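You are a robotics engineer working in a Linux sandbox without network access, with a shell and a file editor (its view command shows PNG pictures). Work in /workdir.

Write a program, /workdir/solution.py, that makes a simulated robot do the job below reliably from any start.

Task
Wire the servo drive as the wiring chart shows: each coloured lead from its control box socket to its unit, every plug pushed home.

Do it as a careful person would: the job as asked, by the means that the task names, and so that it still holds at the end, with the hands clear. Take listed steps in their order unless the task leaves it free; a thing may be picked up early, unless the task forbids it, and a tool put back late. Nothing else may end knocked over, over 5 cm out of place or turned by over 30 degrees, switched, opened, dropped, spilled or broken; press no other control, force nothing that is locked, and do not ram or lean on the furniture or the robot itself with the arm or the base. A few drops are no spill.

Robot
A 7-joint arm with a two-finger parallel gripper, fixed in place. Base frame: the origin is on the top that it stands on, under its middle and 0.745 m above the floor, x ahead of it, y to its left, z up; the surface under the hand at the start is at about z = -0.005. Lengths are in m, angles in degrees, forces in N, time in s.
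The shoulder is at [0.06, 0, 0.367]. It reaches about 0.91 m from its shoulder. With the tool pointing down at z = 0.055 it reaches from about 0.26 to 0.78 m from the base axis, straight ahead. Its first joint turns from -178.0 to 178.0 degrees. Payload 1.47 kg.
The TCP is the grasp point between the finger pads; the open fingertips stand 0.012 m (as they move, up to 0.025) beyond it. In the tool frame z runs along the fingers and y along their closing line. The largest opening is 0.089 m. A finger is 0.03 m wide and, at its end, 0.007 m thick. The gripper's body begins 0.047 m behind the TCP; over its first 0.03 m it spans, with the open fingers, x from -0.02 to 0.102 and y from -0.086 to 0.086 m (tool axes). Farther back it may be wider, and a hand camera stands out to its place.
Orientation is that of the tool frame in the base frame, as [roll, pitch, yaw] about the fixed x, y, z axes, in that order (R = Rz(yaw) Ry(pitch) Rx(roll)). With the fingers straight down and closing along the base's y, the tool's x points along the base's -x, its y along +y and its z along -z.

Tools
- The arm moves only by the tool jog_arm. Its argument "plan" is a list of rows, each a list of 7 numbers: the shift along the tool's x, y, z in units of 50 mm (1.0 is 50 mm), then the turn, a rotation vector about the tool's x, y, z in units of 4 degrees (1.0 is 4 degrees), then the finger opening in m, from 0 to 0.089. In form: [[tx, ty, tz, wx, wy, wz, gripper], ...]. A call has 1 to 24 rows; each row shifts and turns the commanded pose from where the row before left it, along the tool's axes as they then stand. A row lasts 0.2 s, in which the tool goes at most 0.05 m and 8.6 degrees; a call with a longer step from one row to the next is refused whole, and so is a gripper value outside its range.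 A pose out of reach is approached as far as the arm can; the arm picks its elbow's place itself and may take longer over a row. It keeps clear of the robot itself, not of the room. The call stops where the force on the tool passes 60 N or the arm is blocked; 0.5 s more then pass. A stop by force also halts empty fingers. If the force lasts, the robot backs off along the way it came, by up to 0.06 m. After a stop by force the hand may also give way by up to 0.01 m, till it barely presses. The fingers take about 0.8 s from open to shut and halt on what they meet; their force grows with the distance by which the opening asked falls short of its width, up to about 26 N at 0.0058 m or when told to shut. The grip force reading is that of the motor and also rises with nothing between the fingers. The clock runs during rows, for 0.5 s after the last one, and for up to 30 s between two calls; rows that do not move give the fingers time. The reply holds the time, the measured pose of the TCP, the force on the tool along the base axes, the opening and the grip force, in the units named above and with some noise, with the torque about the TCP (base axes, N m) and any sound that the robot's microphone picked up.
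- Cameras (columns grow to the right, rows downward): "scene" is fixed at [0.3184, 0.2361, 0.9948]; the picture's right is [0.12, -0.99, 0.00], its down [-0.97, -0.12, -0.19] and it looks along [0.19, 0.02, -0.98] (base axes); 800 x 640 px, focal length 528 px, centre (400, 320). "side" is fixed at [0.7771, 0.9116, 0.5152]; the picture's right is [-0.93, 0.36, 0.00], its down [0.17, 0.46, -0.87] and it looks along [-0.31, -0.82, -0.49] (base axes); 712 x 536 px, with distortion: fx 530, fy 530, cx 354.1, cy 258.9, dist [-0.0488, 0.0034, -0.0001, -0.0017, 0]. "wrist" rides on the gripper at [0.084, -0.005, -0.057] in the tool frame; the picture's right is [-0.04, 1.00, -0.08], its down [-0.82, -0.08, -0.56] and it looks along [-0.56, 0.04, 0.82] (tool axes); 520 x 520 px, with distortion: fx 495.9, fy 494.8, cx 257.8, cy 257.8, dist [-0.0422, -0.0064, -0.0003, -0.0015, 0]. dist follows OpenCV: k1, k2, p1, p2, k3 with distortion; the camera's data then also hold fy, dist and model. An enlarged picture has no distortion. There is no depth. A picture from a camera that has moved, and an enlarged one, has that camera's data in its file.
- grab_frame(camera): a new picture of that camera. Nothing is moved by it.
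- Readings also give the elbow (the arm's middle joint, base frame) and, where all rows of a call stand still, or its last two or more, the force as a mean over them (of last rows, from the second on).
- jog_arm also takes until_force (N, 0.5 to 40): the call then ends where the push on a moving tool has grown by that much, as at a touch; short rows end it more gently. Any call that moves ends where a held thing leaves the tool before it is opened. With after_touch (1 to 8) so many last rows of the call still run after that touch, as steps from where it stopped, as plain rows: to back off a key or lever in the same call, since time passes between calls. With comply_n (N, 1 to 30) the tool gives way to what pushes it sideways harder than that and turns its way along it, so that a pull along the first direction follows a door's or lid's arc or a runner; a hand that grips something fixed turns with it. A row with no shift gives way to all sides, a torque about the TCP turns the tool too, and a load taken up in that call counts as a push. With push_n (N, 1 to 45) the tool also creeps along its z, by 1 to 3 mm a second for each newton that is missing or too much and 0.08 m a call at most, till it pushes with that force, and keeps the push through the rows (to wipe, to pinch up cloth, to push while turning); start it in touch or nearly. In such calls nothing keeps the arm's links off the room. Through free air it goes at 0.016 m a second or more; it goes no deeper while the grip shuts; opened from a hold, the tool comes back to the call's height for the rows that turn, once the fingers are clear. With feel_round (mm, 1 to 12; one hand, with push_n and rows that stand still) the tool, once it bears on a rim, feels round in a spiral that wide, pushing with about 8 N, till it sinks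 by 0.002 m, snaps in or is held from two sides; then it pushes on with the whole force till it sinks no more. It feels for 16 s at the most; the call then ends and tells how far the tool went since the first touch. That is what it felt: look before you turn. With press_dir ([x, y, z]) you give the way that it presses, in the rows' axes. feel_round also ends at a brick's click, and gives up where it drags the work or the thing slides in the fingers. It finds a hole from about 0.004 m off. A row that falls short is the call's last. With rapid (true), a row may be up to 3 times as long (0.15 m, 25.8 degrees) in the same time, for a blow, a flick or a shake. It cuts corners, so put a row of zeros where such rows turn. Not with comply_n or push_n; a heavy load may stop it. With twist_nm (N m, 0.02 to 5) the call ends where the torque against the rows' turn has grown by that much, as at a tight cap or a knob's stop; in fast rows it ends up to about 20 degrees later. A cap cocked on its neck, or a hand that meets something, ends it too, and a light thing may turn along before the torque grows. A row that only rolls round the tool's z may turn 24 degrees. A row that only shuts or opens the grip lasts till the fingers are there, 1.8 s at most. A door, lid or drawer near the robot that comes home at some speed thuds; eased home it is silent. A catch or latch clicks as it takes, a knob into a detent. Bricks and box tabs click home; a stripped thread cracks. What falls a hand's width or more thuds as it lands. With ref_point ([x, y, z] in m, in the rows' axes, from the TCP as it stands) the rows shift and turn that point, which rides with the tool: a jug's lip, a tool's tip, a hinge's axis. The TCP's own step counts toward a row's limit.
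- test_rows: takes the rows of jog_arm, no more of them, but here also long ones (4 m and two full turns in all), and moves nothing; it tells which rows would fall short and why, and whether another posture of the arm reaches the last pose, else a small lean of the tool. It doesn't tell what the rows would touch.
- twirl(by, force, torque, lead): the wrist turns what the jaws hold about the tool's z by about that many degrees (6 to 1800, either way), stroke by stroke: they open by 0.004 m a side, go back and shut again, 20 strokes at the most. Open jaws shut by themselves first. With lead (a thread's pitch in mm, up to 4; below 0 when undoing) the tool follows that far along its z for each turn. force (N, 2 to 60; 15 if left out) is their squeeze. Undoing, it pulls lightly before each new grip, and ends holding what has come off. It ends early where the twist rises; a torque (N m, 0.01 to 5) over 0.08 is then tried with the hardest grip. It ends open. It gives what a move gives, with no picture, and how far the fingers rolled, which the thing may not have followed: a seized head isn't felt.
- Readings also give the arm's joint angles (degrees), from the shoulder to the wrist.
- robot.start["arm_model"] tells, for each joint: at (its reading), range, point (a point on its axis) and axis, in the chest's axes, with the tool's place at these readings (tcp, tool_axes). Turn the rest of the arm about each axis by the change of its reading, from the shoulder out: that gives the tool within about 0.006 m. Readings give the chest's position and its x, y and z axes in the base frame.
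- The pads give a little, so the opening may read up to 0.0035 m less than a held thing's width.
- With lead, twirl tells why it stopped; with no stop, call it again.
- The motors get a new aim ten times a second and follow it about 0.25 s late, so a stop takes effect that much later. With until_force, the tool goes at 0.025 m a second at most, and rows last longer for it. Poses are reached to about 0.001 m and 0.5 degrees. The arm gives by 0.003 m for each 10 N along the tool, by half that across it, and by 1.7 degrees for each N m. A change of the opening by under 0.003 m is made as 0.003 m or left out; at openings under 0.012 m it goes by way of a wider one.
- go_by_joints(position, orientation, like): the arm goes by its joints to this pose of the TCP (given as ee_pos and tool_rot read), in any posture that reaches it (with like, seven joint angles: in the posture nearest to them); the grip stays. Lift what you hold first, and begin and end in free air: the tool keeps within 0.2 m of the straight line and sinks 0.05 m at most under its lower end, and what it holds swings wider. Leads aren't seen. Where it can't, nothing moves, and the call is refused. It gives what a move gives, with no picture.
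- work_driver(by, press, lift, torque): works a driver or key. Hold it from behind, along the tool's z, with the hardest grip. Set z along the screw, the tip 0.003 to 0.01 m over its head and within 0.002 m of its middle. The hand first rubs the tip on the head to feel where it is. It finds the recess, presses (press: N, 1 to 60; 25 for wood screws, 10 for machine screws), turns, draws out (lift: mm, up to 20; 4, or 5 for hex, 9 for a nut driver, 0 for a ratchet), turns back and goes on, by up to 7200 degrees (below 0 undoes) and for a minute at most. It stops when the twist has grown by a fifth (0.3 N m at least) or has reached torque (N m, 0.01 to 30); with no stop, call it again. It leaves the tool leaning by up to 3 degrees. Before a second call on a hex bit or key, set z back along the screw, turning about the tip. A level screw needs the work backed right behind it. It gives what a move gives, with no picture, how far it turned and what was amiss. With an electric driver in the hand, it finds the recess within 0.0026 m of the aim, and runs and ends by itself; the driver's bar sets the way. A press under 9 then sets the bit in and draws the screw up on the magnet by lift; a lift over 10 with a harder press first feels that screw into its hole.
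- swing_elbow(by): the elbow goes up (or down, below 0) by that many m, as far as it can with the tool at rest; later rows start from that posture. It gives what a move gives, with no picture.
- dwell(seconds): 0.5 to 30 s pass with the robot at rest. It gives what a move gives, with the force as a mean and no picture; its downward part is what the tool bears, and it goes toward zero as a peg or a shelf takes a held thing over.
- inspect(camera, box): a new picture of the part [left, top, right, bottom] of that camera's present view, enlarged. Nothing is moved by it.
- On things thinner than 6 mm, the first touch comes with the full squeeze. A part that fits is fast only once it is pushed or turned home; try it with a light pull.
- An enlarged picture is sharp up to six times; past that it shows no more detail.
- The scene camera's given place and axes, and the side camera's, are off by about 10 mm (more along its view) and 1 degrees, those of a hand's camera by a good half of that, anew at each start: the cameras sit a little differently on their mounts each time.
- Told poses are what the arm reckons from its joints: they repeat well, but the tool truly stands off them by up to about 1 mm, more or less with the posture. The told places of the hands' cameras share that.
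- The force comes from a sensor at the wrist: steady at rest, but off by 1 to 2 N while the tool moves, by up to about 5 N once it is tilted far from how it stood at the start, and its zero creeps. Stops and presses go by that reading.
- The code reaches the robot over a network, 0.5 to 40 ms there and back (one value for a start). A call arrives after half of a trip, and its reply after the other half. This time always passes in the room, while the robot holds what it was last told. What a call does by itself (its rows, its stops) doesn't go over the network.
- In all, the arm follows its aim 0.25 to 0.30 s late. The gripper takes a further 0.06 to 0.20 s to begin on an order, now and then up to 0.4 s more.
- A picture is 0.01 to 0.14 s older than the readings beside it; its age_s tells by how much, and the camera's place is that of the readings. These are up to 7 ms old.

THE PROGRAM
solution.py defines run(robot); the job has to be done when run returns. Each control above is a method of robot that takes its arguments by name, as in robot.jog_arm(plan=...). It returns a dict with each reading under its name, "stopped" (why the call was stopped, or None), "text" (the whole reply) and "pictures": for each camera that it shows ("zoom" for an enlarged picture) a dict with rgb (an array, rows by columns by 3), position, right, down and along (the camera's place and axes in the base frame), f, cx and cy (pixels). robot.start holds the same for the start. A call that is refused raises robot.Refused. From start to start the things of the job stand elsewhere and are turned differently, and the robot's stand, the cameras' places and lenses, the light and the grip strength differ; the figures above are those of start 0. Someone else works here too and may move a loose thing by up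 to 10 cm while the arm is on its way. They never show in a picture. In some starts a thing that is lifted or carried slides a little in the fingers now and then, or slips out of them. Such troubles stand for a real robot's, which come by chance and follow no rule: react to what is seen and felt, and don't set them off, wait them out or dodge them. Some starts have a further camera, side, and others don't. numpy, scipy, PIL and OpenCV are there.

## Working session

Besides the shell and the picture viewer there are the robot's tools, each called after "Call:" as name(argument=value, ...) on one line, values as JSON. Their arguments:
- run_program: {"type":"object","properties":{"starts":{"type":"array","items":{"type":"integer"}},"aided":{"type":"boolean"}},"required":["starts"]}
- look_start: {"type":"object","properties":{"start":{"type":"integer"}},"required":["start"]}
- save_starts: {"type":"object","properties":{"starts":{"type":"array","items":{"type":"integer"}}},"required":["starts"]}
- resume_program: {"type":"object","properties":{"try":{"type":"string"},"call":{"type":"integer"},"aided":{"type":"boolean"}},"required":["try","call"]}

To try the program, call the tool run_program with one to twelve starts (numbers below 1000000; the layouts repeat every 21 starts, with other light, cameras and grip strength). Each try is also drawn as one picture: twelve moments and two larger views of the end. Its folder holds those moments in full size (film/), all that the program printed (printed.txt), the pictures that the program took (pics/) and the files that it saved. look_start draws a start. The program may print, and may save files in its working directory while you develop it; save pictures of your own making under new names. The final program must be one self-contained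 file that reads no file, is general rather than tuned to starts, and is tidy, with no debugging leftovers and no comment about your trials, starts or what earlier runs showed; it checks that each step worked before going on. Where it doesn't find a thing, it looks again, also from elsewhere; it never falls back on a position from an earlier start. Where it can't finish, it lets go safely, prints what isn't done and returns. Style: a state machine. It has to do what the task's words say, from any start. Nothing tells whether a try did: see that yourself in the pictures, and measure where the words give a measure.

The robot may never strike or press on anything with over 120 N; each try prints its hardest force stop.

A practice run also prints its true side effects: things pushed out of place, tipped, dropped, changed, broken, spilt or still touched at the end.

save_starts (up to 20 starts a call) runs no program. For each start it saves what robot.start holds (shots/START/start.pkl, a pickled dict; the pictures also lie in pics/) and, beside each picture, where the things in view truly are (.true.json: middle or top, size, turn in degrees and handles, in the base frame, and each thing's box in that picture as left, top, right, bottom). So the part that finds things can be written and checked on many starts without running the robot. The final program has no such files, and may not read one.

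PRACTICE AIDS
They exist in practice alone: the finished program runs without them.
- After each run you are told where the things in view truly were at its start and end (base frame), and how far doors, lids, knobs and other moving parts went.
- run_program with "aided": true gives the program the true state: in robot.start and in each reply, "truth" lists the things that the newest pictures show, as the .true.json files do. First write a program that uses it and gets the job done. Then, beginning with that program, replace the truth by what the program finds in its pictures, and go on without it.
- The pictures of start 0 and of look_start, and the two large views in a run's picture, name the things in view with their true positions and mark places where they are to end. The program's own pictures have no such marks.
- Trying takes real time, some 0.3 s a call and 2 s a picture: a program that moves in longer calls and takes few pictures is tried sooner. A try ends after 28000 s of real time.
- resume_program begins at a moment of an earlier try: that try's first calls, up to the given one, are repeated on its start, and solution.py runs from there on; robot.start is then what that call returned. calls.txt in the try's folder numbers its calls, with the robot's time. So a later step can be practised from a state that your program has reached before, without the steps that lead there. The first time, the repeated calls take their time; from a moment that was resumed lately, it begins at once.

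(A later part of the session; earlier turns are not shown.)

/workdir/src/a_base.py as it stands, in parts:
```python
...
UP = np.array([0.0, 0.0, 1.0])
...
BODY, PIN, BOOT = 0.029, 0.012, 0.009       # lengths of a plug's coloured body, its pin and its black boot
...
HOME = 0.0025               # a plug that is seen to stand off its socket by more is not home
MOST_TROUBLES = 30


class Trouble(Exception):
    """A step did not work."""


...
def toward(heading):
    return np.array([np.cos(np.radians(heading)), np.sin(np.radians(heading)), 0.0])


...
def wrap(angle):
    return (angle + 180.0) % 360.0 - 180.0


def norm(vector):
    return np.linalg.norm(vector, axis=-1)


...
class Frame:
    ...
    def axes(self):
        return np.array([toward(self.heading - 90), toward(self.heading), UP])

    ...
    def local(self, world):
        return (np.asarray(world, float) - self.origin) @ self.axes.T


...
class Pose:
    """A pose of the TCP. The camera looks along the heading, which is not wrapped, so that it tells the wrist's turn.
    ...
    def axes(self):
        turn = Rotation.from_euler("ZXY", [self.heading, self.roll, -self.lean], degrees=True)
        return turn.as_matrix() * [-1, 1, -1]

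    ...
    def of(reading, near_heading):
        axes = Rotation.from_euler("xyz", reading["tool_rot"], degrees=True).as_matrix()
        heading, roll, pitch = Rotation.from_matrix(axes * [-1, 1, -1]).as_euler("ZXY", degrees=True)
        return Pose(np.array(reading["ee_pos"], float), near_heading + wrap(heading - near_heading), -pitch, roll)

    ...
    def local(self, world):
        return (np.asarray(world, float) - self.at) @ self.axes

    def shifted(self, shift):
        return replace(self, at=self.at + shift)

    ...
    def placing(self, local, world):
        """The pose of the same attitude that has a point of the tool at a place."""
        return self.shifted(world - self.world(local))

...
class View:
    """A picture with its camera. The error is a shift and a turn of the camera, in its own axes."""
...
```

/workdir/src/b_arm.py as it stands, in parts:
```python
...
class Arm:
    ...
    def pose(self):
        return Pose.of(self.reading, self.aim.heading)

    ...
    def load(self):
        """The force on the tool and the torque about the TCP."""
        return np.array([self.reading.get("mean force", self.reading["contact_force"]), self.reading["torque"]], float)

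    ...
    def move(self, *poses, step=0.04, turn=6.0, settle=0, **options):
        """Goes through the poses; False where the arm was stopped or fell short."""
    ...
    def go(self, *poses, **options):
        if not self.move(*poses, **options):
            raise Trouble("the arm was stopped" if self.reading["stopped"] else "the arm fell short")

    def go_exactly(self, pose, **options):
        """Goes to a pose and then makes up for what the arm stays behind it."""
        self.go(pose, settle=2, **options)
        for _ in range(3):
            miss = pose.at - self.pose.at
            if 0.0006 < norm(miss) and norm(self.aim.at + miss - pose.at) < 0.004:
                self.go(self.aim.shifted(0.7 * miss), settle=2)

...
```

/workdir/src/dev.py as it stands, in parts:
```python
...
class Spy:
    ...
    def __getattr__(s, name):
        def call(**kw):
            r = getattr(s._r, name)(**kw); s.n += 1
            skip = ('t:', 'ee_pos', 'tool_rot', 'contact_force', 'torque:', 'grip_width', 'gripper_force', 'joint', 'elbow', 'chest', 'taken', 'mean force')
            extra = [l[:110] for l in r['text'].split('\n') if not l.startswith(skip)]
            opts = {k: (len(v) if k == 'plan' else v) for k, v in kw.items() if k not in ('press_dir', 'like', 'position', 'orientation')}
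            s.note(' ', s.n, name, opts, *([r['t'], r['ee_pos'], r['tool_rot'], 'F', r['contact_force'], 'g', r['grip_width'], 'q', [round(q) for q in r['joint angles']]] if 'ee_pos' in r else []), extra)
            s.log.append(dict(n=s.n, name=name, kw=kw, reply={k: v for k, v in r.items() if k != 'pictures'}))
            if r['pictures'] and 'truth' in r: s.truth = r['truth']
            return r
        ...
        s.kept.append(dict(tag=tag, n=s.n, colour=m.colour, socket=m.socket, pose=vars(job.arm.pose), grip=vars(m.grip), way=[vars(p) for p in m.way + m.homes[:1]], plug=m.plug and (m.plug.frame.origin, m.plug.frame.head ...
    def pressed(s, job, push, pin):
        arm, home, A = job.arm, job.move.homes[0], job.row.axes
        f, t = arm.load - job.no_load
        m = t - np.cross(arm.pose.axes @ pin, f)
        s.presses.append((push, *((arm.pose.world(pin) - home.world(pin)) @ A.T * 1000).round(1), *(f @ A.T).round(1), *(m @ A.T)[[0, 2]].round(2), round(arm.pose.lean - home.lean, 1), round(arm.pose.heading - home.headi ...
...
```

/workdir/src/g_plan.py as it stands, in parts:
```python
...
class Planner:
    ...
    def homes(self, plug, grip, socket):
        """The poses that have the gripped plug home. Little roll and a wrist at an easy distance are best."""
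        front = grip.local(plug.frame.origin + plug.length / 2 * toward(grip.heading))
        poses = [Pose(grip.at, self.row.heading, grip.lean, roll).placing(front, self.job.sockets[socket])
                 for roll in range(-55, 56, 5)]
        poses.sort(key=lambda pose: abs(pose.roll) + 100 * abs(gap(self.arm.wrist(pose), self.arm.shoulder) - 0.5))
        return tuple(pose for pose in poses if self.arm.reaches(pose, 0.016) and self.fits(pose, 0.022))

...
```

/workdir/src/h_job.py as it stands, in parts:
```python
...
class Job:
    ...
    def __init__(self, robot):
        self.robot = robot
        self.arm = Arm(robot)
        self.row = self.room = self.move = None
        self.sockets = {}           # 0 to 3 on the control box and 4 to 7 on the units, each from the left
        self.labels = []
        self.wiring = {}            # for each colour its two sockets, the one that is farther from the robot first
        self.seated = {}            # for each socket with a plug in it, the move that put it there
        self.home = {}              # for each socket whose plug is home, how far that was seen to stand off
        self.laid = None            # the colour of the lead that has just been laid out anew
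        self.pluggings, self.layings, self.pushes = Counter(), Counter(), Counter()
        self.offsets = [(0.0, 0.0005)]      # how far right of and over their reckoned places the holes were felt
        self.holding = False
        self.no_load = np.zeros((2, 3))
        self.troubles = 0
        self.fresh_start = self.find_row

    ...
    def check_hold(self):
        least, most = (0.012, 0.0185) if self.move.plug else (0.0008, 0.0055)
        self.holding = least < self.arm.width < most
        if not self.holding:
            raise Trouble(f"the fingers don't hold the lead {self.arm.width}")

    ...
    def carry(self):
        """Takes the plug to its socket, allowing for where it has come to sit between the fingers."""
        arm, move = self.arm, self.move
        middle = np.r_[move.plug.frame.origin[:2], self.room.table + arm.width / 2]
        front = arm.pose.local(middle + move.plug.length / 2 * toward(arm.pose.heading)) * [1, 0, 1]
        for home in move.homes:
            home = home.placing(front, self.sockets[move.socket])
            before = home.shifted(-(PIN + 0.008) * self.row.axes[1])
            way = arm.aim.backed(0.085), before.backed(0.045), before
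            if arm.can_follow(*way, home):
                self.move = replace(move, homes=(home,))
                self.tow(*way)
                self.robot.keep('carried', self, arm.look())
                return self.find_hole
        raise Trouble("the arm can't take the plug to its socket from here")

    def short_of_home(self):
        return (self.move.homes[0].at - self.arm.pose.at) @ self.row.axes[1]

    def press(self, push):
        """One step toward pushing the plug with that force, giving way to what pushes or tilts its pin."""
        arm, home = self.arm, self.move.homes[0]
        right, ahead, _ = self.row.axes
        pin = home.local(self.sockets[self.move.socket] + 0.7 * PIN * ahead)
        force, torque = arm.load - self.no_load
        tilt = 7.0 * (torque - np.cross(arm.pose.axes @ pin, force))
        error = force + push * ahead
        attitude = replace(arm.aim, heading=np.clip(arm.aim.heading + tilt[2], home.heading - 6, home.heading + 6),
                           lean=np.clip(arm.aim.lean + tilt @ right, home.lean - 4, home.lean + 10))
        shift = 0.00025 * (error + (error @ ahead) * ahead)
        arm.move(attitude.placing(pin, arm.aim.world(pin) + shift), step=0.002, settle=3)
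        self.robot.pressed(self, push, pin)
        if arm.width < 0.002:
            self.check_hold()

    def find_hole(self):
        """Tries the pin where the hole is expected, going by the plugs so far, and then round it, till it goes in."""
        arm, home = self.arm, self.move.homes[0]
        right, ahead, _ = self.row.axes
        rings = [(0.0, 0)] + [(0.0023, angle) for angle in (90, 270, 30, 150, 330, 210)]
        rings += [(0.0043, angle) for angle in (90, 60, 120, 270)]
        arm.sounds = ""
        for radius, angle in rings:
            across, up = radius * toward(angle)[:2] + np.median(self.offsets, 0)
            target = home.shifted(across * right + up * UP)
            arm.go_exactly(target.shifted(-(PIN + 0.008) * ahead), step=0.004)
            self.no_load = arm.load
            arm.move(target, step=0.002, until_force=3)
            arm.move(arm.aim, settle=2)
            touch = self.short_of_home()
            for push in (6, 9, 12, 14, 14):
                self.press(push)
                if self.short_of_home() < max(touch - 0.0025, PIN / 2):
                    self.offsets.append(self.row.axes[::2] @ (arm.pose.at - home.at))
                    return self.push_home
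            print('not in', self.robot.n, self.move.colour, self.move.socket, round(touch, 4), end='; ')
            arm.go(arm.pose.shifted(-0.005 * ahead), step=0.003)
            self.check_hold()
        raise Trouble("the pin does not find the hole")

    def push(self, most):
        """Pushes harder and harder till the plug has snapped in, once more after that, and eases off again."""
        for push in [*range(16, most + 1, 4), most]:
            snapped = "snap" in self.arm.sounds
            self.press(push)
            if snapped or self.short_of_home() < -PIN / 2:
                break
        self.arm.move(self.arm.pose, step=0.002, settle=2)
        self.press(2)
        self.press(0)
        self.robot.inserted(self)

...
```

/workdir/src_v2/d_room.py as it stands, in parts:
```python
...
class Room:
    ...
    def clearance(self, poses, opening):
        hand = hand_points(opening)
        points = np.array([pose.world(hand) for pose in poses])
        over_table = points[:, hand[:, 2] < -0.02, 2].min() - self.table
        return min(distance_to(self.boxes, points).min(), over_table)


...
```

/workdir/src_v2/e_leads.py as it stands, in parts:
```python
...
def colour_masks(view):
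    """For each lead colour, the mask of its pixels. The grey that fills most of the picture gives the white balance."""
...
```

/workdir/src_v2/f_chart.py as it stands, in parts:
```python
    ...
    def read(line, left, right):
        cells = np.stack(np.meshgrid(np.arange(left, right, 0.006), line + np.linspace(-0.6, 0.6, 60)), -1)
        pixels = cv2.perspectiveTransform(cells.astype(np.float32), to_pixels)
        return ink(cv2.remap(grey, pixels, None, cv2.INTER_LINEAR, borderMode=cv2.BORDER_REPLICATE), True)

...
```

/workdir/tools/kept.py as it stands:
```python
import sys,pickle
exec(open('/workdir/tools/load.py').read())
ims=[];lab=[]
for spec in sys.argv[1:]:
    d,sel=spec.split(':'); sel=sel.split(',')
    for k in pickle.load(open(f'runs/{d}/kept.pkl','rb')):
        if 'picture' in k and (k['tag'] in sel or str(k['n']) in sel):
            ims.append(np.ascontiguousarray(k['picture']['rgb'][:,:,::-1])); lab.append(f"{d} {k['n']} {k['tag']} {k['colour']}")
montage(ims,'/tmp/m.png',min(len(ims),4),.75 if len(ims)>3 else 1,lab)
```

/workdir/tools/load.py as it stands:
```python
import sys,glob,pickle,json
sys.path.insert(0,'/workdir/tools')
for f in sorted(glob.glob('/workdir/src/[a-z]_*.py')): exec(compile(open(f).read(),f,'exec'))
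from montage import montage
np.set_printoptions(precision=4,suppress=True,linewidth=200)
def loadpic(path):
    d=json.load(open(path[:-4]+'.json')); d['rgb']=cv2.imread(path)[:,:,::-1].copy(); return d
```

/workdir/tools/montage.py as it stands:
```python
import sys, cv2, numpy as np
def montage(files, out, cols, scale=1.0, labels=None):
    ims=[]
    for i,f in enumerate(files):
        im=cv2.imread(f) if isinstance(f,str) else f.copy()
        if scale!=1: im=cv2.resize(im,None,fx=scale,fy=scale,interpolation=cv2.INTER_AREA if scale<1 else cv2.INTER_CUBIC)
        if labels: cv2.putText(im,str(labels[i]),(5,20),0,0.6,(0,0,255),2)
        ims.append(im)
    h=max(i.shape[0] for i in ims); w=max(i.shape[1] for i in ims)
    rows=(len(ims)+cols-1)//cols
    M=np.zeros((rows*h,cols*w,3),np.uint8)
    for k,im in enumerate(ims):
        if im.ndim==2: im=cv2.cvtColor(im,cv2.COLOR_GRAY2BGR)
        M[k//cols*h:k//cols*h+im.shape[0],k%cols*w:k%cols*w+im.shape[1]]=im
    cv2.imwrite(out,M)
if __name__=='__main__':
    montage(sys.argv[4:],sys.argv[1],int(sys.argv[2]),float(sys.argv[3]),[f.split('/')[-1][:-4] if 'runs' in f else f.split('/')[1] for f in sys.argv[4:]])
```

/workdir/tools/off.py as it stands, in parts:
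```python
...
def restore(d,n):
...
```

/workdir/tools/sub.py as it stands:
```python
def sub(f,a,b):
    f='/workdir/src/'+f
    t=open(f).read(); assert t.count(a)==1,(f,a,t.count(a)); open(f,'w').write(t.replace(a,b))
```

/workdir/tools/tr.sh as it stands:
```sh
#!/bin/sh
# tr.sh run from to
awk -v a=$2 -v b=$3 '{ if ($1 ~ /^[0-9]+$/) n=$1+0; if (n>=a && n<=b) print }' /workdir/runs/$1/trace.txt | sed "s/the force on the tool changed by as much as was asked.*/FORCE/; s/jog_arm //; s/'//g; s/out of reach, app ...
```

```bash
cd /workdir && python tools/kept.py 018_start39:170,207,212,345,393,398,572,577; R=runs/018_start39; python tools/montage.py /tmp/m2.png 3 1 $R/plan0157.png $R/plan0197.png $R/plan0359.png $R/plan0383.png $R/plan0562.png $R/plan0741.png; tools/tr.sh 018_start39 207 216 200
```

```text
  207 grab_frame {camera: wrist} []
STATE carry
  208 test_rows {plan: 8} [every row is in reach]
  209 {plan: 5, until_force: 5.0} 399.2 [0.0711, -0.5409, 0.1054] [-179.9, 3.8, -57.7] F [0.3, 0.0, -0.3] g 0.016 q [-62, 38, -28, 107, 23, 44, -45] []
  210 {plan: 21, until_force: 5.0} 413.1 [0.3681, -0.3891, 0.0999] [180.0, 4.0, 179.3] F [0.0, -0.2, -0.1] g 0.016 q [-8, 37, -44, 122, 49, 38, 94] []
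  211 {plan: 3, until_force: 5.0} 415.5 [0.3714, -0.3889, 0.0551] [180.0, 4.0, 179.3] F [0.2, -0.3, 0.1] g 0.016 q [-13, 43, -38, 119, 55, 34, 90] []
  212 grab_frame {camera: wrist} []
STATE find_hole
  213 {plan: 3} 416.7 [0.3713, -0.3886, 0.0552] [179.9, 4.0, 179.3] F [-0.1, 0.0, 0.0] g 0.016 q [-13, 43, -38, 119, 55, 34, 90] []
  214 {plan: 3} 417.9 [0.3701, -0.3885, 0.0562] [179.9, 4.0, 179.3] F [0.3, -0.3, -0.1] g 0.016 q [-13, 42, -38, 119, 55, 34, 90] []
  215 {plan: 11, until_force: 3} 420.3 [0.3831, -0.3892, 0.0549] [180.0, 4.0, 179.3] F [-0.5, -0.4, -0.6] g 0.016 q [-12, 44, -38, 118, 54, 35, 92] [stopped in row 9: FORCE
  216 {plan: 3} 421.4 [0.3831, -0.3888, 0.0557] [179.9, 4.0, 179.3] F [-0.3, -0.2, -0.2] g 0.016 q [-12, 43, -38, 118, 54, 35, 92] []
```

View /tmp/m.png

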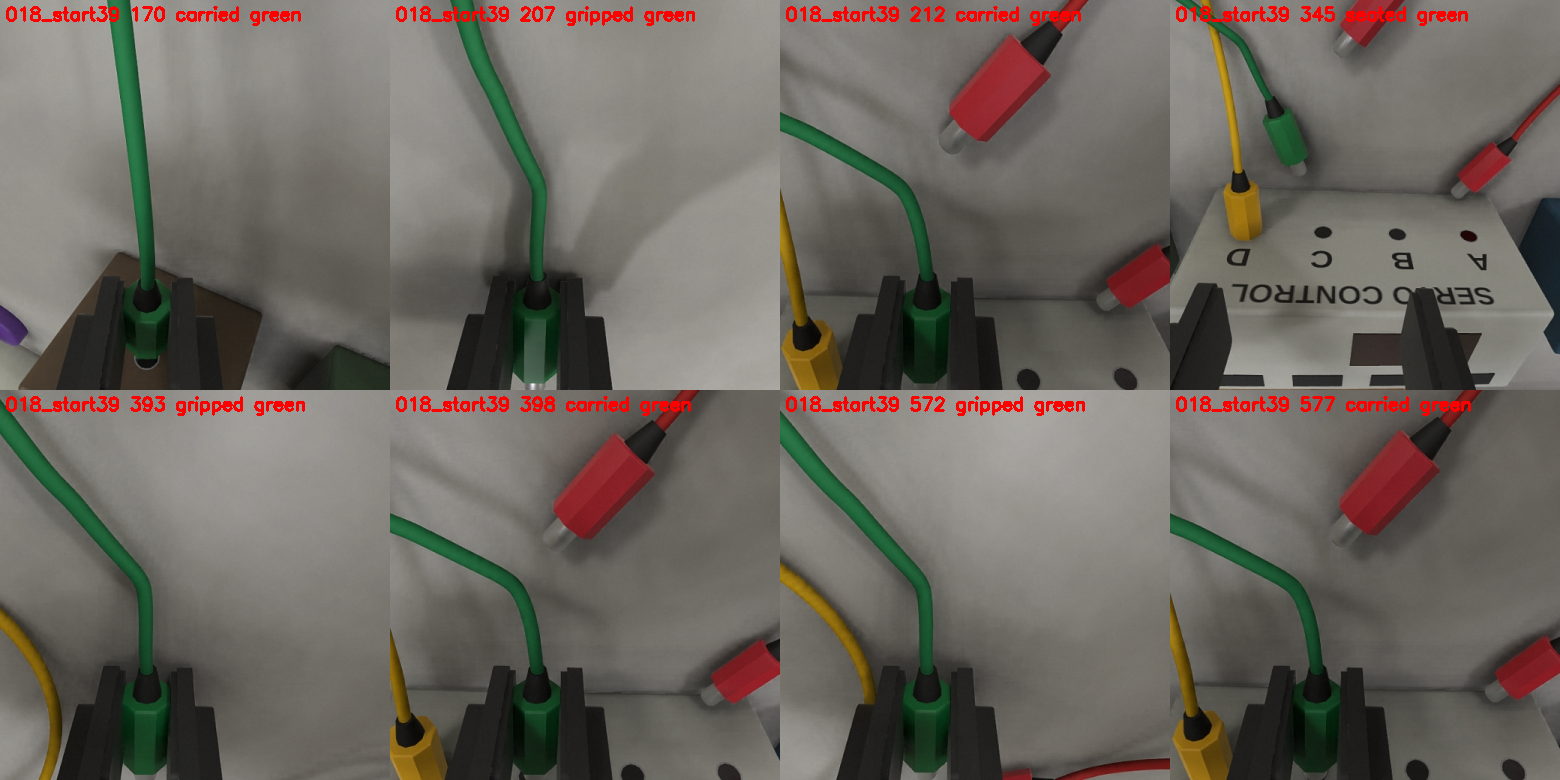

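View /tmp/m2.png

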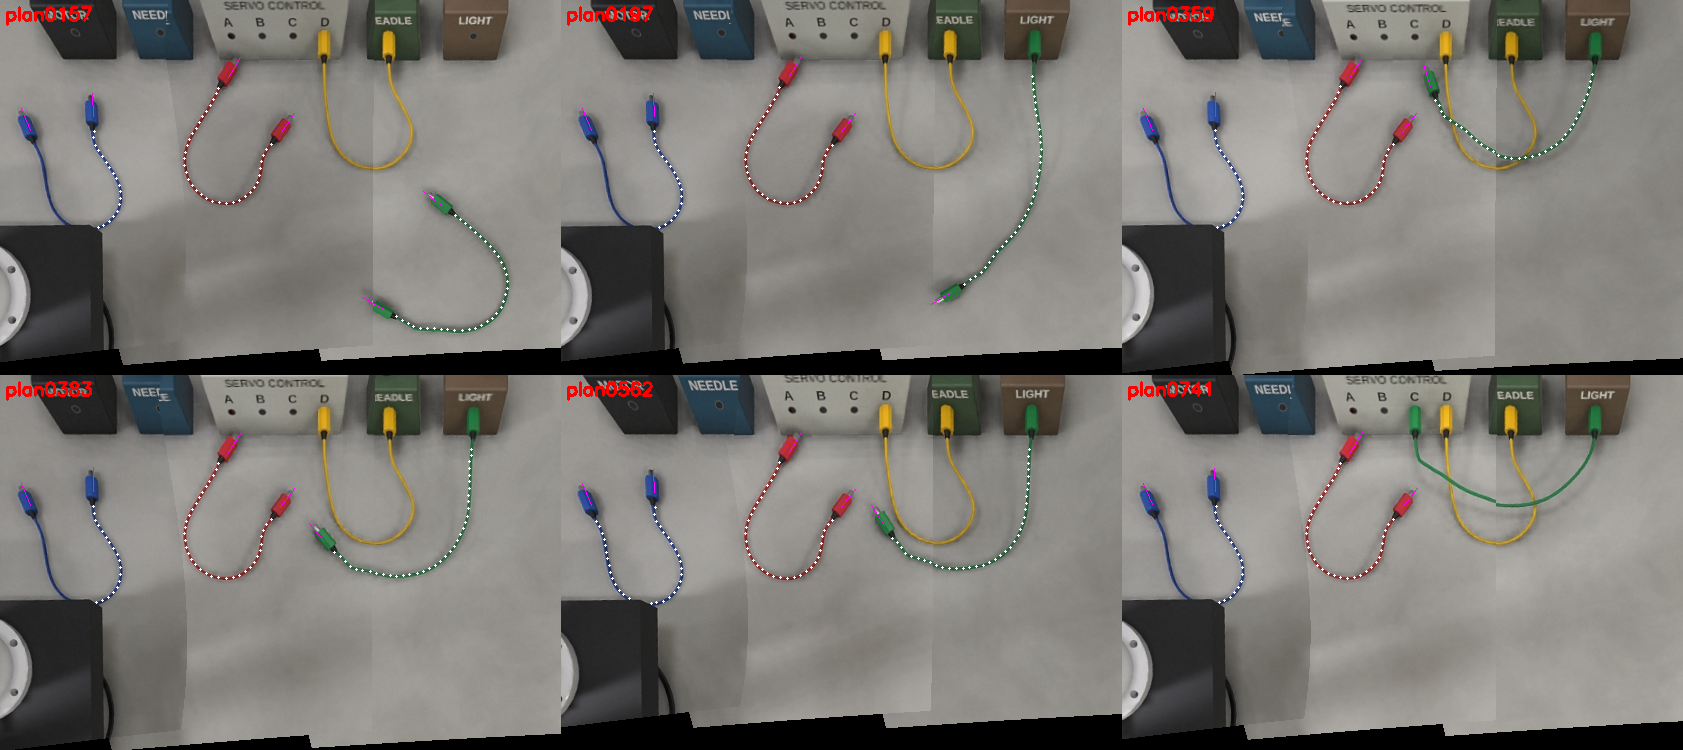

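```bash
cd /workdir && cat tools/tip.py tools/load.py; python - <<'E'
exec(open('/workdir/tools/load.py').read())
import glob
rows=[]
for d in sorted(glob.glob('/workdir/runs/01[2-8]_*')):
    K=pickle.load(open(d+'/kept.pkl','rb'))
    z=[k for k in K if k['tag']=='table'][-1]['z']
    for k in K:
        if k['tag'] in('gripped','carried') and k['plug'] is not None:
            P=Pose(**k['pose']); T=[t for t in k['truth'] if t['name']==k['colour']+' plug']
            if not T: continue
            t=min(T,key=lambda t:norm(np.array(t['centre'])-P.at))
            if norm(np.array(t['centre'])-P.at)>.04: continue
            rows.append((d.split('/')[-1],k['n'],k['tag'],k['colour'],t.get('tilt'),t['yaw'],round(wrap(t['yaw']+90-P.heading)),(P.local(t['centre'])*1000).round(1),round(P.lean),round(P.roll)))
print(len(rows),Counter(r[4] for r in rows if r[2]=='gripped'))
for r in rows:
    if abs(r[4]-90)>5: print(r)
E
```

```text
import sys,pickle,glob
exec(open('/workdir/tools/load.py').read())
for d in sys.argv[1:]:
    K=pickle.load(open(f'{d}/kept.pkl','rb'))
    T0=[k for k in K if k['tag']=='table'][-1]; row=Frame(**T0['row']); print(d,'row',row,'table',T0['z'],'robot',row.local([0,0,0]))
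    for k in K:
        if k['tag'] in('carried','seated'):
            P=Pose(**k['pose'])
            T=[t for t in k['truth'] if t['name'].startswith(k['colour']) and 'plug' in t['name']]
            t=min(T,key=lambda t:norm(np.array(t['centre'])-P.at))
            c=(np.array(t['centre'])-T0['sockets'][k['socket']])@row.axes.T*1000
            print('  ',k['n'],k['tag'].ljust(8),k['colour'].ljust(7),k['socket'],c.round(1),'yaw',round((t['yaw']-row.heading+45)%90-45,1),'tilt',t['tilt'],'hand',round(P.heading-row.heading,1),round(P.lean,1),round(P.roll,1),'inhand',(P.local(t['centre'])*1000).round(1),k['width'])
import sys,glob,pickle,json
sys.path.insert(0,'/workdir/tools')
for f in sorted(glob.glob('/workdir/src/[a-z]_*.py')): exec(compile(open(f).read(),f,'exec'))
from montage import montage
np.set_printoptions(precision=4,suppress=True,linewidth=200)
def loadpic(path):
    d=json.load(open(path[:-4]+'.json')); d['rgb']=cv2.imread(path)[:,:,::-1].copy(); return dTraceback (most recent call last):
  File "<stdin>", line 5, in <module>
FileNotFoundError: [Errno 2] No such file or directory: '/workdir/runs/015_start10/kept.pkl'
```

```bash
cd /workdir && cat > tools/held.py <<'E'
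# collects pictures of held plugs with the truth
exec(open('/workdir/tools/load.py').read())
rows=[]
for f in sorted(glob.glob('/workdir/runs/0[1-9]*/kept.pkl')):
    K=pickle.load(open(f,'rb')); d=f.split('/')[-2]
    TT=[k for k in K if k['tag']=='table']
    if not TT or int(d[:3])<12: continue
    for k in K:
        if k['tag'] in('gripped','carried') and k['plug'] is not None:
            P=Pose(**k['pose']); T=[t for t in k['truth'] if t['name']==k['colour']+' plug']
            if not T: continue
            t=min(T,key=lambda t:norm(np.array(t['centre'])-P.at))
            if norm(np.array(t['centre'])-P.at)>.04: continue
            rows.append({**k,'truth':t,'run':d,'z':TT[-1]['z'],'sockets':TT[-1]['sockets'],'row':TT[-1]['row']})
pickle.dump(rows,open('/tmp/held.pkl','wb'))
print(len(rows),sorted(Counter(r['truth']['tilt'] for r in rows if r['tag']=='gripped').items()))
for r in rows:
    t=r['truth'];P=Pose(**r['pose'])
    if abs(t['tilt']-90)>5 or r['run']=='018_start39' and r['n']<200: print(r['run'],r['n'],r['tag'],r['colour'],t['tilt'],t['size'],round(wrap(t['yaw']+90-P.heading)),(P.local(t['centre'])*1000).round(1),round(P.lean),round(P.roll),round(1000*(t['centre'][2]-r['z']),1))
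E
python tools/held.py
```

```text
603 [(84, 2), (86, 2), (87, 2), (88, 7), (89, 9), (90, 280), (98, 1), (100, 2), (102, 1)]
012_start0 164 gripped green 98 [0.016, 0.016, 0.049] 0 [-11.   -1.2  24. ] 10 0 10.1
012_start0 166 carried green 98 [0.016, 0.016, 0.049] 0 [-11.   -0.3  24.6] 10 0 43.1
013_start10 145 gripped blue 84 [0.017, 0.017, 0.052] 0 [-5.2 -0.2 21.2] 12 0 8.7
013_start10 181 gripped blue 84 [0.017, 0.017, 0.052] 0 [-6.4 -0.1 21.3] 12 0 8.7
018_start39 65 gripped yellow 90 [0.016, 0.016, 0.05] 1 [-7.5 -0.2 21.6] 12 0 8.0
018_start39 70 carried yellow 90 [0.016, 0.016, 0.05] 1 [-7.5 -0.3 21.8] 12 -25 42.0
018_start39 105 gripped yellow 90 [0.016, 0.016, 0.05] 0 [-7.2  0.2 19.6] 4 0 8.0
018_start39 110 carried yellow 90 [0.016, 0.016, 0.05] 0 [-7.8 -0.6 19.6] 4 0 43.0
018_start39 165 gripped green 90 [0.016, 0.016, 0.05] -179 [-5.8  0.  22.2] 12 0 8.0
018_start39 170 carried green 90 [0.016, 0.016, 0.05] -180 [-5.1 -0.1 22.3] 12 -25 43.0
018_start39 207 gripped green 102 [0.016, 0.016, 0.05] 180 [-5.8  0.6 16.2] 4 0 11.0
018_start39 212 carried green 102 [0.016, 0.016, 0.05] -179 [-5.5 -0.  16.5] 4 0 45.0
018_start39 393 gripped green 100 [0.016, 0.016, 0.05] 179 [-5.3 -0.3 16.4] 4 0 10.0
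018_start39 398 carried green 100 [0.016, 0.016, 0.05] -180 [-5.4 -0.2 16.2] 4 0 44.0
018_start39 572 gripped green 100 [0.016, 0.016, 0.05] 180 [-6.1  0.2 17.6] 4 0 10.0
018_start39 577 carried green 100 [0.016, 0.016, 0.05] -179 [-6.8 -0.1 17.1] 4 0 45.0
```

```bash
cd /workdir && cat > /tmp/h1.py <<'E'
exec(open('/workdir/tools/load.py').read())
R=pickle.load(open('/tmp/held.pkl','rb'))
rng=np.random.default_rng(1)
sel=[r for r in R if abs(r['truth']['tilt']-90)>3][:12]+[R[i] for i in rng.choice(len(R),20,replace=False)]
ims=[];lab=[]
for r in sel:
    v=View(r['picture'],r['err']); m=colour_masks(v)[r['colour']]
    im=(255*(v.rgb[:,:,::-1]/255.)**.65).astype(np.uint8)
    im=cv2.resize(im[330:,140:260],None,fx=2,fy=2,interpolation=cv2.INTER_CUBIC); mm=cv2.resize(m[330:,140:260].astype(np.uint8),None,fx=2,fy=2,interpolation=0)
    cv2.drawContours(im,cv2.findContours(mm,1,1)[0],-1,(255,0,255),1)
    ims.append(im); lab.append(f"{r['run'][1:3]}_{r['run'][9:]} {r['tag'][:2]} t{r['truth']['tilt']} l{r['pose']['lean']:.0f}")
montage(ims,'/tmp/m.png',8,1,lab)
E
python /tmp/h1.py
```

```text
Traceback (most recent call last):
  File "/tmp/h1.py", line 7, in <module>
    v=View(r['picture'],r['err']); m=colour_masks(v)[r['colour']]
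           ~^^^^^^^^^^^
KeyError: 'picture'
```

View /tmp/m.png

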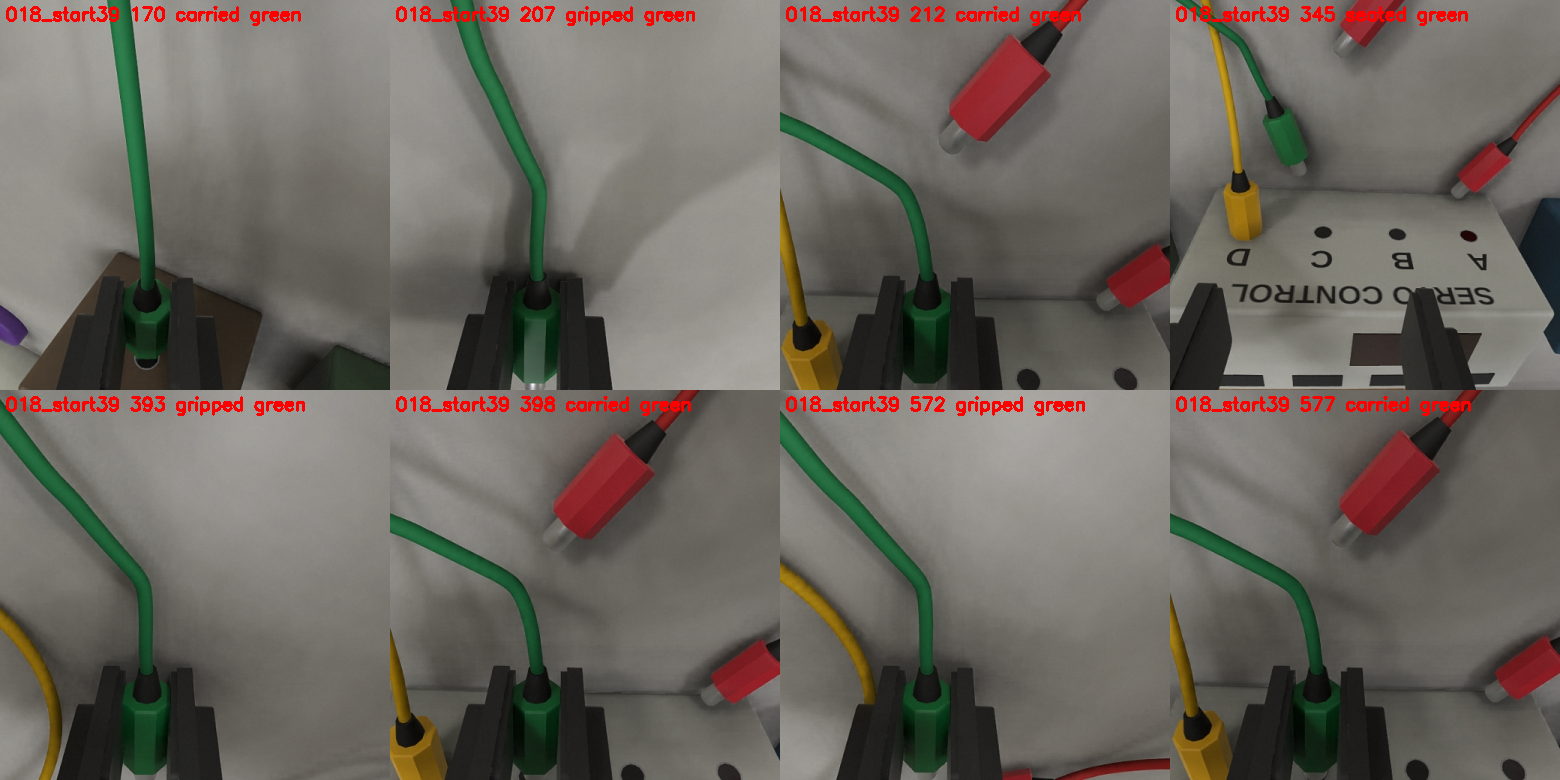

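```bash
cd /workdir && python - <<'E'
import pickle
R=pickle.load(open('/tmp/held.pkl','rb'))
print([list(r) for r in R if 'picture' not in r][:1], {r['run'][:3] for r in R if 'picture' not in r})
R=[r for r in R if 'picture' in r]; pickle.dump(R,open('/tmp/held.pkl','wb')); print(len(R))
E
sed -i "s/and k\['plug'\] is not None:/and k['plug'] is not None and 'picture' in k:/" tools/held.py; python /tmp/h1.py
```

```text
[['tag', 'n', 'colour', 'socket', 'pose', 'grip', 'goal', 'plug', 'width', 'err', 'truth', 'run', 'z', 'sockets', 'row']] {'012'}
542
```

View /tmp/m.png

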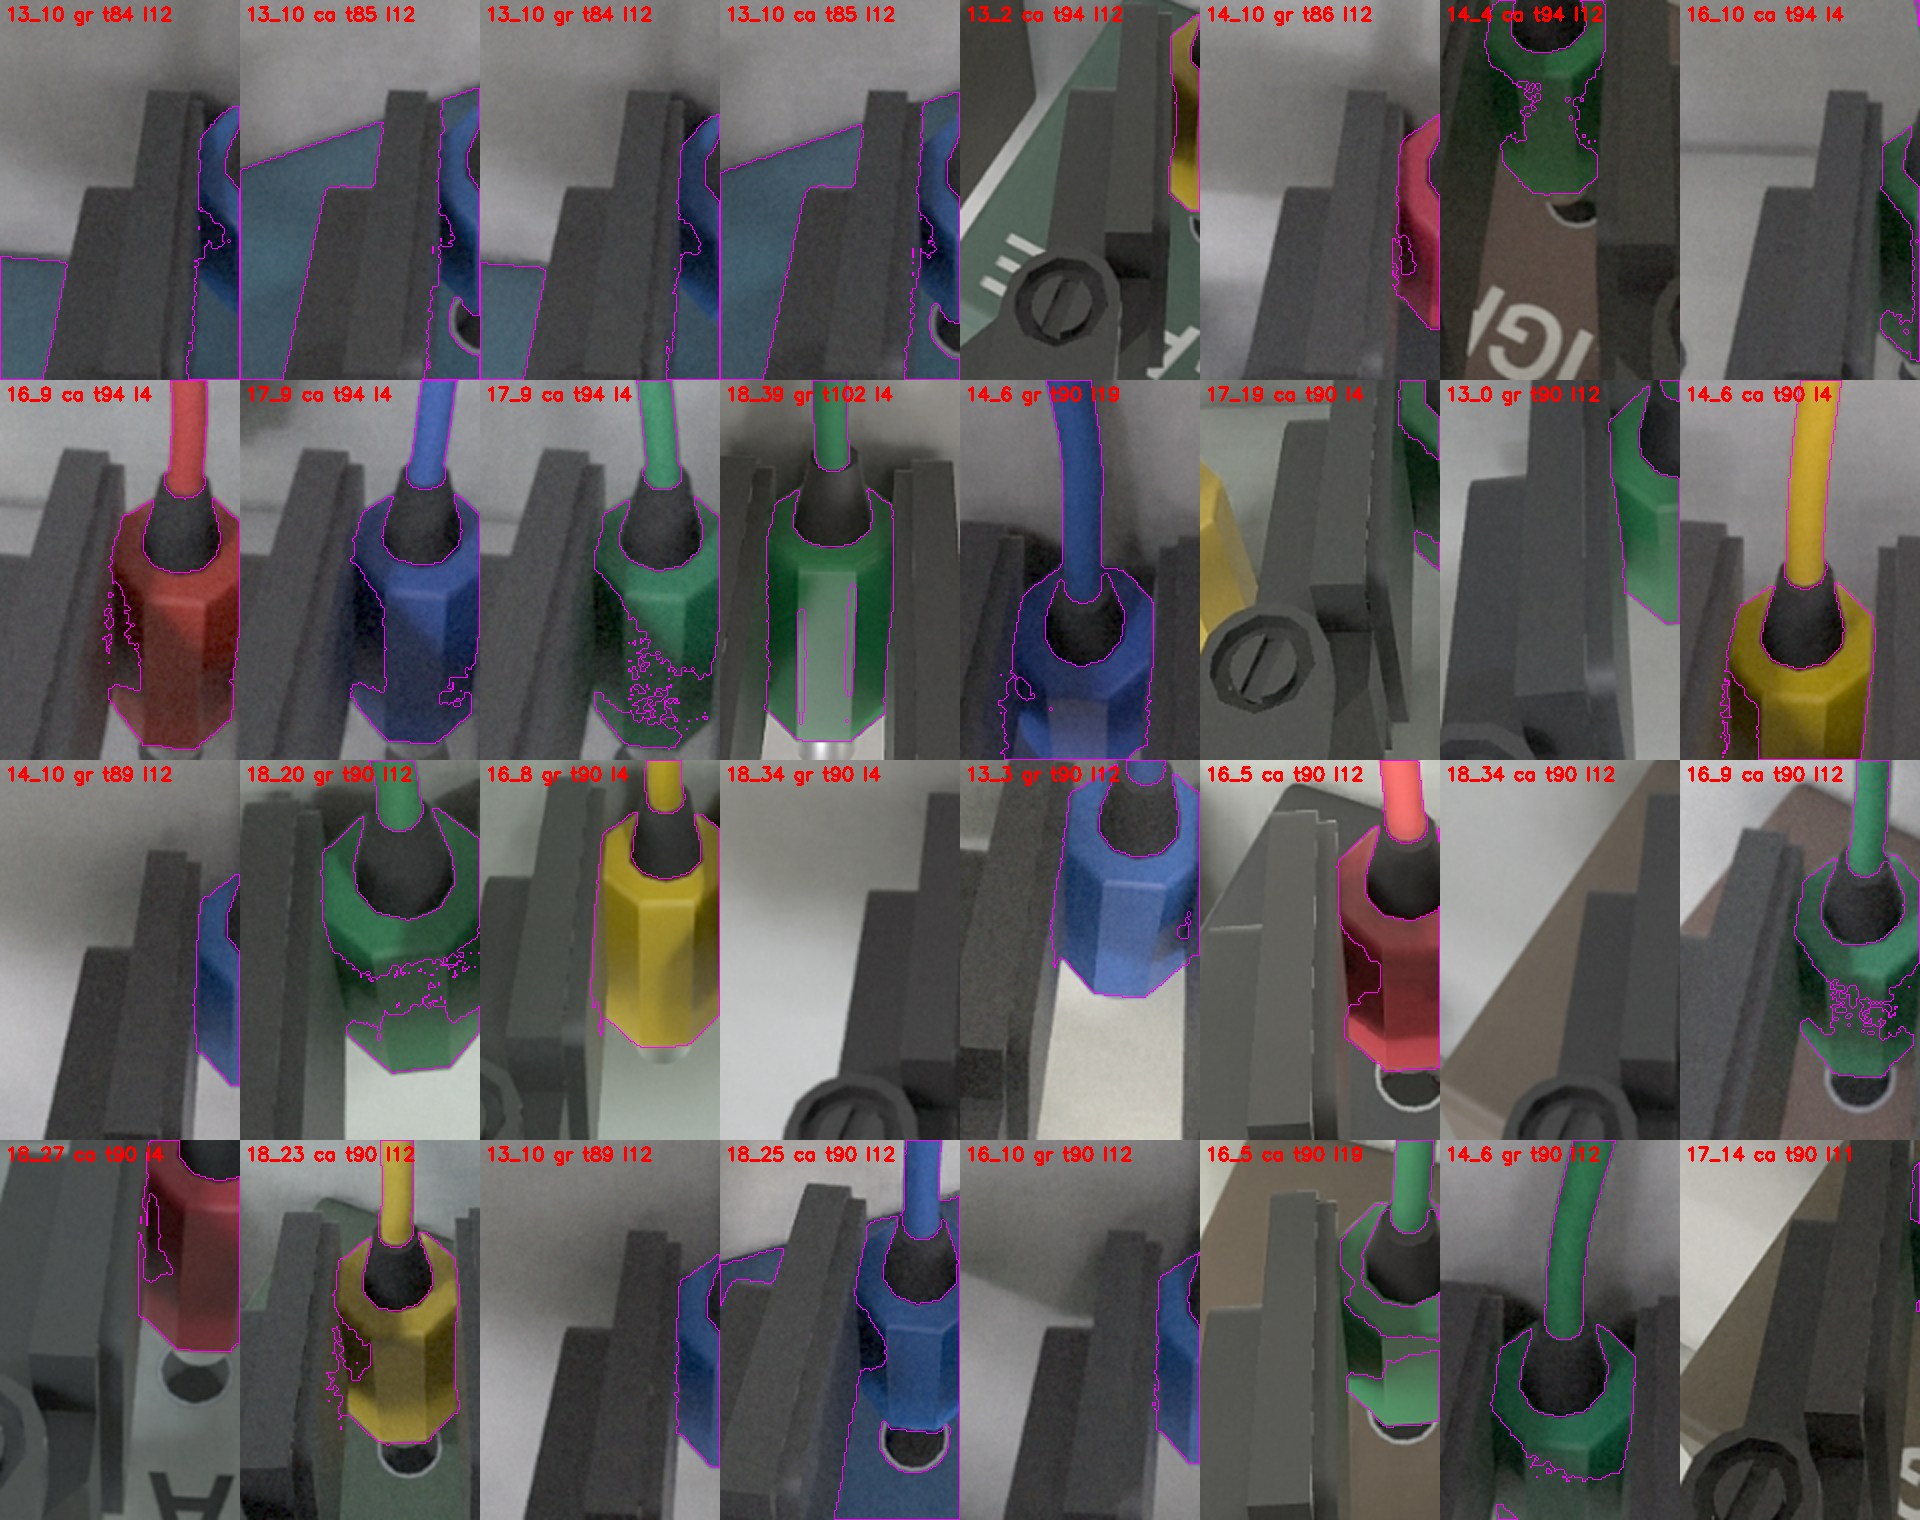

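```bash
cd /workdir && python - <<'E'
exec(open('/workdir/tools/off.py').read())
import re
first=[]
for f in sorted(glob.glob('/workdir/runs/01[3-8]*/trace.txt')):
    t=open(f).read()
    for m in re.finditer(r'STATE find_hole.*?INSERT (\d+) \w+ \d roll \S+ first \[([^\]]*)\]',t,re.S):
        first.append(float(m.group(2).split()[1]))
print(len(first),np.sort(first)[:12],np.sort(first)[-25:],np.median(first))
job,table,K=restore('018_start39',212)
for n in (212,170,70):
    k=K[n]; home=Pose(**k['way'][0]); s=job.sockets[k['socket']]
    job.room.plugs={}
    out=[]
    for th in (0,3.5,7,10.5,14,17.5):
        piv=s-BODY*job.row.axes[1]
        p=replace(home,lean=home.lean-th).placing(home.local(piv),piv)
        out.append(round(1000*job.room.clearance([p],.016),1))
    print(k['socket'],home.lean,home.roll,out)
# noise of the torque at rest
L=pickle.load(open('/workdir/runs/018_start39/log.pkl','rb'))
print([ (k,v) for k,v in L[215]['reply'].items() if k not in('truth','text')])
for d in ('018_start39','018_start21','018_start23','018_start25','018_start27'):
    L=pickle.load(open(f'/workdir/runs/{d}/log.pkl','rb'))
    X=np.array([[*l['reply']['contact_force'],*l['reply']['torque'],*l['reply']['mean force']] for l in L if 'mean force' in l['reply'] and norm(l['reply']['mean force'])<1.2 and l['reply']['ee_pos'][2]<.07 and abs(abs(l['reply']['tool_rot'][0])-180)<2])
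    D=np.c_[X[:,:3]-X[:,6:],X[:,3:6]]
    print(d,len(X),D.std(0),np.corrcoef(D.T)[[0,1],[4,3]])
E
```

```text
229 [-30.2 -18.6 -13.3 -12.6 -12.4 -12.3 -12.3 -12.3 -12.2 -12.1 -11.5 -11.4] [-7.1 -7.1 -7.  -6.9 -6.9 -6.9 -6.8 -6.8 -6.7 -6.6 -6.6 -6.6 -6.5 -6.5 -6.5 -6.3 -6.2 -5.2 -4.6 -4.4 -4.4 -3.9 -3.7 -3.7 -3.6] -9.5
2 4.0 0 [np.float64(7.5), np.float64(7.9), np.float64(5.7), np.float64(3.2), np.float64(0.7), np.float64(0.0)]
7 12.0 -25 [np.float64(2.5), np.float64(2.5), np.float64(0.0), np.float64(0.0), np.float64(0.0), np.float64(0.0)]
6 12.0 -25 [np.float64(5.9), np.float64(3.7), np.float64(1.5), np.float64(0.0), np.float64(0.0), np.float64(0.0)]
[('stopped', None), ('t', 421.4), ('ee_pos', [0.3831, -0.3888, 0.0557]), ('tool_rot', [179.9, 4.0, 179.3]), ('contact_force', [-0.3, -0.2, -0.2]), ('mean force', [-0.34, -0.2, -0.3]), ('torque', [0.02, 0.03, 0.02]), ('grip_width', 0.016), ('gripper_force', 27.8), ('joint angles', [-12.4, 43.4, -37.9, 117.6, 54.1, 34.9, 91.8]), ('elbow', [0.279, -0.081, 0.551]), ("joints allow a turn about the tool's z of", [90.0, -340.0]), ('chest position', [-0.0002, 0.0002, 0.3671]), ('chest axes', [[1.0, 0.0, 0.0], [0.0, 1.0, 0.0], [0.0, 0.0, 1.0]])]
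018_start39 225 [0.123  0.1375 0.1328 0.0329 0.0532 0.0113] [ 0.2972 -0.4416]
018_start21 78 [0.215  0.1438 0.1421 0.0459 0.0612 0.0114] [ 0.1698 -0.1919]
018_start23 70 [0.0976 0.0757 0.0631 0.039  0.0376 0.0119] [ 0.0016 -0.2081]
018_start25 79 [0.162  0.1521 0.1917 0.038  0.0333 0.008 ] [ 0.3464 -0.3627]
018_start27 78 [0.0998 0.0745 0.1102 0.03   0.0308 0.0132] [ 0.2369 -0.0783]
```

```bash
cd /workdir && grep -l "not in" runs/01[2-8]*/printed.txt | while read f; do echo $f $(grep -o "not in [0-9]* [a-z]* [0-9]" $f | head -12| cut -c8- | tr '\n' ';'); done; python - <<'E'
exec(open('/workdir/tools/sub.py').read())
f='h_job.py'
sub(f,'''        rings = [(0.0, 0)] + [(0.0023, angle) for angle in (90, 270, 30, 150, 330, 210)]
        rings += [(0.0043, angle) for angle in (90, 60, 120, 270)]
        arm.sounds = ""
        for radius, angle in rings:
            across, up = radius * toward(angle)[:2] + np.median(self.offsets, 0)
''','''        spots = [(0, 0), (0, -2), (0, 2), (0, -4), (0, -6), (1, 1), (-1, 1), (1, -1), (-1, -1),
                 (0, -8), (0, 4), (0, -10), (1, 3), (-1, 3)]
        arm.sounds, inside = "", PIN / 2
        for across, up in np.array(spots) * [0.002, 0.0012] + np.median(self.offsets, 0):
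''')
sub(f,'''                if self.short_of_home() < max(touch - 0.0025, PIN / 2):
                    self.offsets.append(self.row.axes[::2] @ (arm.pose.at - home.at))
                    return self.push_home
''','''                if self.short_of_home() < max(touch - 0.0025, inside):
                    if arm.pose.at[2] < home.at[2] - 0.003:
                        return self.level_plug
                    self.offsets.append(self.row.axes[::2] @ (arm.pose.at - home.at))
                    return self.push_home
            inside = touch - 0.0025
''')
sub(f,'''    def push(self, most):''','''    def level_plug(self):
        """A plug that found the hole with the hand low is held nose up, and is levered level between the fingers."""
        arm = self.arm
        for push in (14, 16, 16):
            self.press(push)
        low = self.move.homes[0].at[2] - arm.pose.at[2]
        arm.move(arm.aim.shifted((0.75 * low + 0.002) * UP), step=0.001, settle=2, until_force=20)
        self.robot.pressed(self, -1, np.zeros(3))
        return self.push_home

    def push(self, most):''')
sub(f,'''            home = home.placing(front, self.sockets[move.socket])
''','''            home = self.robot.tilted(self, home.placing(front, self.sockets[move.socket]))
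''')
sub(f,'''            print('not in', self.robot.n, self.move.colour, self.move.socket, round(touch, 4), end='; ')
''','''            print('x', end='')
''')
sub('dev.py','''    def pressed(''','''    def tilted(s, job, home):
        th = (12, 8, 8, 12, 16, 16, -10, 5)[len(job.seated)] * (job.move.socket not in s.__dict__.setdefault('tried', set()))
        s.tried.add(job.move.socket)
        print(' tilt', th, 'socket', job.move.socket, end=' ')
        piv = job.sockets[job.move.socket] - BODY * job.row.axes[1] * (th > 0)
        R = Rotation.from_rotvec(th * job.row.axes[0], degrees=True).as_matrix()
        turned = Pose.of(dict(ee_pos=home.at, tool_rot=Rotation.from_matrix(R @ home.axes).as_euler('xyz', degrees=True)), home.heading)
        turned = replace(home, lean=home.lean + th)
        return turned.placing(home.local(piv), piv)
    def pressed(''')
E
tools/build.sh
```

```text
runs/014_start10/printed.txt 396 red 0;
runs/014_start4/printed.txt 615 yellow 6;624 yellow 6;634 yellow 6;643 yellow 6;655 yellow 6;664 yellow 6;676 yellow 6;
runs/018_start20/printed.txt
runs/018_start21/printed.txt
runs/018_start23/printed.txt
runs/018_start25/printed.txt
runs/018_start27/printed.txt
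runs/018_start28/printed.txt
runs/018_start34/printed.txt
runs/018_start36/printed.txt
runs/018_start39/printed.txt 221 green 2;233 green 2;245 green 2;257 green 2;268 green 2;278 green 2;290 green 2;302 green 2;312 green 2;321 green 2;409 green 2;418 green 2;
```

```bash
cd /workdir && python - <<'E'
exec(open('/workdir/tools/sub.py').read())
f='/workdir/src/h_job.py'
t=open(f).read()
a=t.index('    def find_hole(self):'); b=t.index('    def push(self, most):')
t=t[:a]+'''    def find_hole(self):
        """Tries the pin where the hole is expected, going by the plugs so far, and then round it, till it goes in."""
        arm, home, ahead = self.arm, self.move.homes[0], self.row.axes[1]
        arm.sounds, inside = "", PIN / 2
        for offset in np.array(SEARCH) @ self.plug_axes() + np.median(self.offsets, 0):
            target = home.shifted(offset)
            arm.go_exactly(target.shifted(-(PIN + 0.008) * ahead), step=0.004)
            self.no_load = arm.load
            arm.move(target, step=0.002, until_force=3)
            arm.move(arm.aim, settle=2)
            touch = self.short_of_home()
            for push in (6, 9, 12, 14, 14):
                self.press(push)
                if self.short_of_home() < max(touch - 0.0025, inside):
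                    if self.under_home() > 0.003:
                        return self.level_plug
                    self.offsets.append(arm.pose.at + self.short_of_home() * ahead - home.at)
                    return self.push_home
            inside = touch - 0.0025
            print('x', end='')
            arm.go(arm.pose.shifted(-0.005 * ahead), step=0.003)
            self.check_hold()
        raise Trouble("the pin does not find the hole")

    def level_plug(self):
        """A plug that found the hole with the hand low is held nose up, and is levered level between the fingers."""
        arm = self.arm
        for push in (14, 16, 16):
            self.press(push)
        rise = 0.75 * self.under_home() + 0.002
        arm.move(arm.aim.shifted(rise * self.plug_axes()[1]), step=0.001, settle=2, until_force=20)
        self.robot.pressed(self, -1, self.move.homes[0].local(self.sockets[self.move.socket] + 0.7 * PIN * self.row.axes[1]))
        return self.push_home

'''+t[b:]
open(f,'w').write(t)
f='h_job.py'
sub(f,'''    def press(self, push):''','''    def plug_axes(self):
        """The directions to the left of the held plug and up from it, as it is rolled in its socket."""
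        left = self.move.homes[0].axes[:, 1]
        return np.array([left, np.cross(self.row.axes[1], left)])

    def under_home(self):
        return (self.move.homes[0].at - self.arm.pose.at) @ self.plug_axes()[1]

    def press(self, push):''')
sub(f,'''[(0.0, 0.0005)]      # how far right of and over their reckoned places the holes were felt''','''[0.0005 * UP]        # how far from their reckoned places the holes were felt''')
sub('a_base.py','''MOST_TROUBLES = 30
''','''MOST_TROUBLES = 30

# Where a hole is felt for, to the left and up. The fingers centre a plug, but it may be held with its nose up or down.
SEARCH = [(0.002 * left, 0.0012 * up) for left, up in (
    (0, 0), (0, -2), (0, 2), (0, -4), (0, -6), (1, 1), (-1, 1), (1, -1), (-1, -1), (0, -8), (0, 4), (0, -10))]
''')
sub('dev.py','''        R = Rotation.from_rotvec(th * job.row.axes[0], degrees=True).as_matrix()
        turned = Pose.of(dict(ee_pos=home.at, tool_rot=Rotation.from_matrix(R @ home.axes).as_euler('xyz', degrees=True)), home.heading)
''','')
E
tools/build.sh
```

```text
(no output)
```

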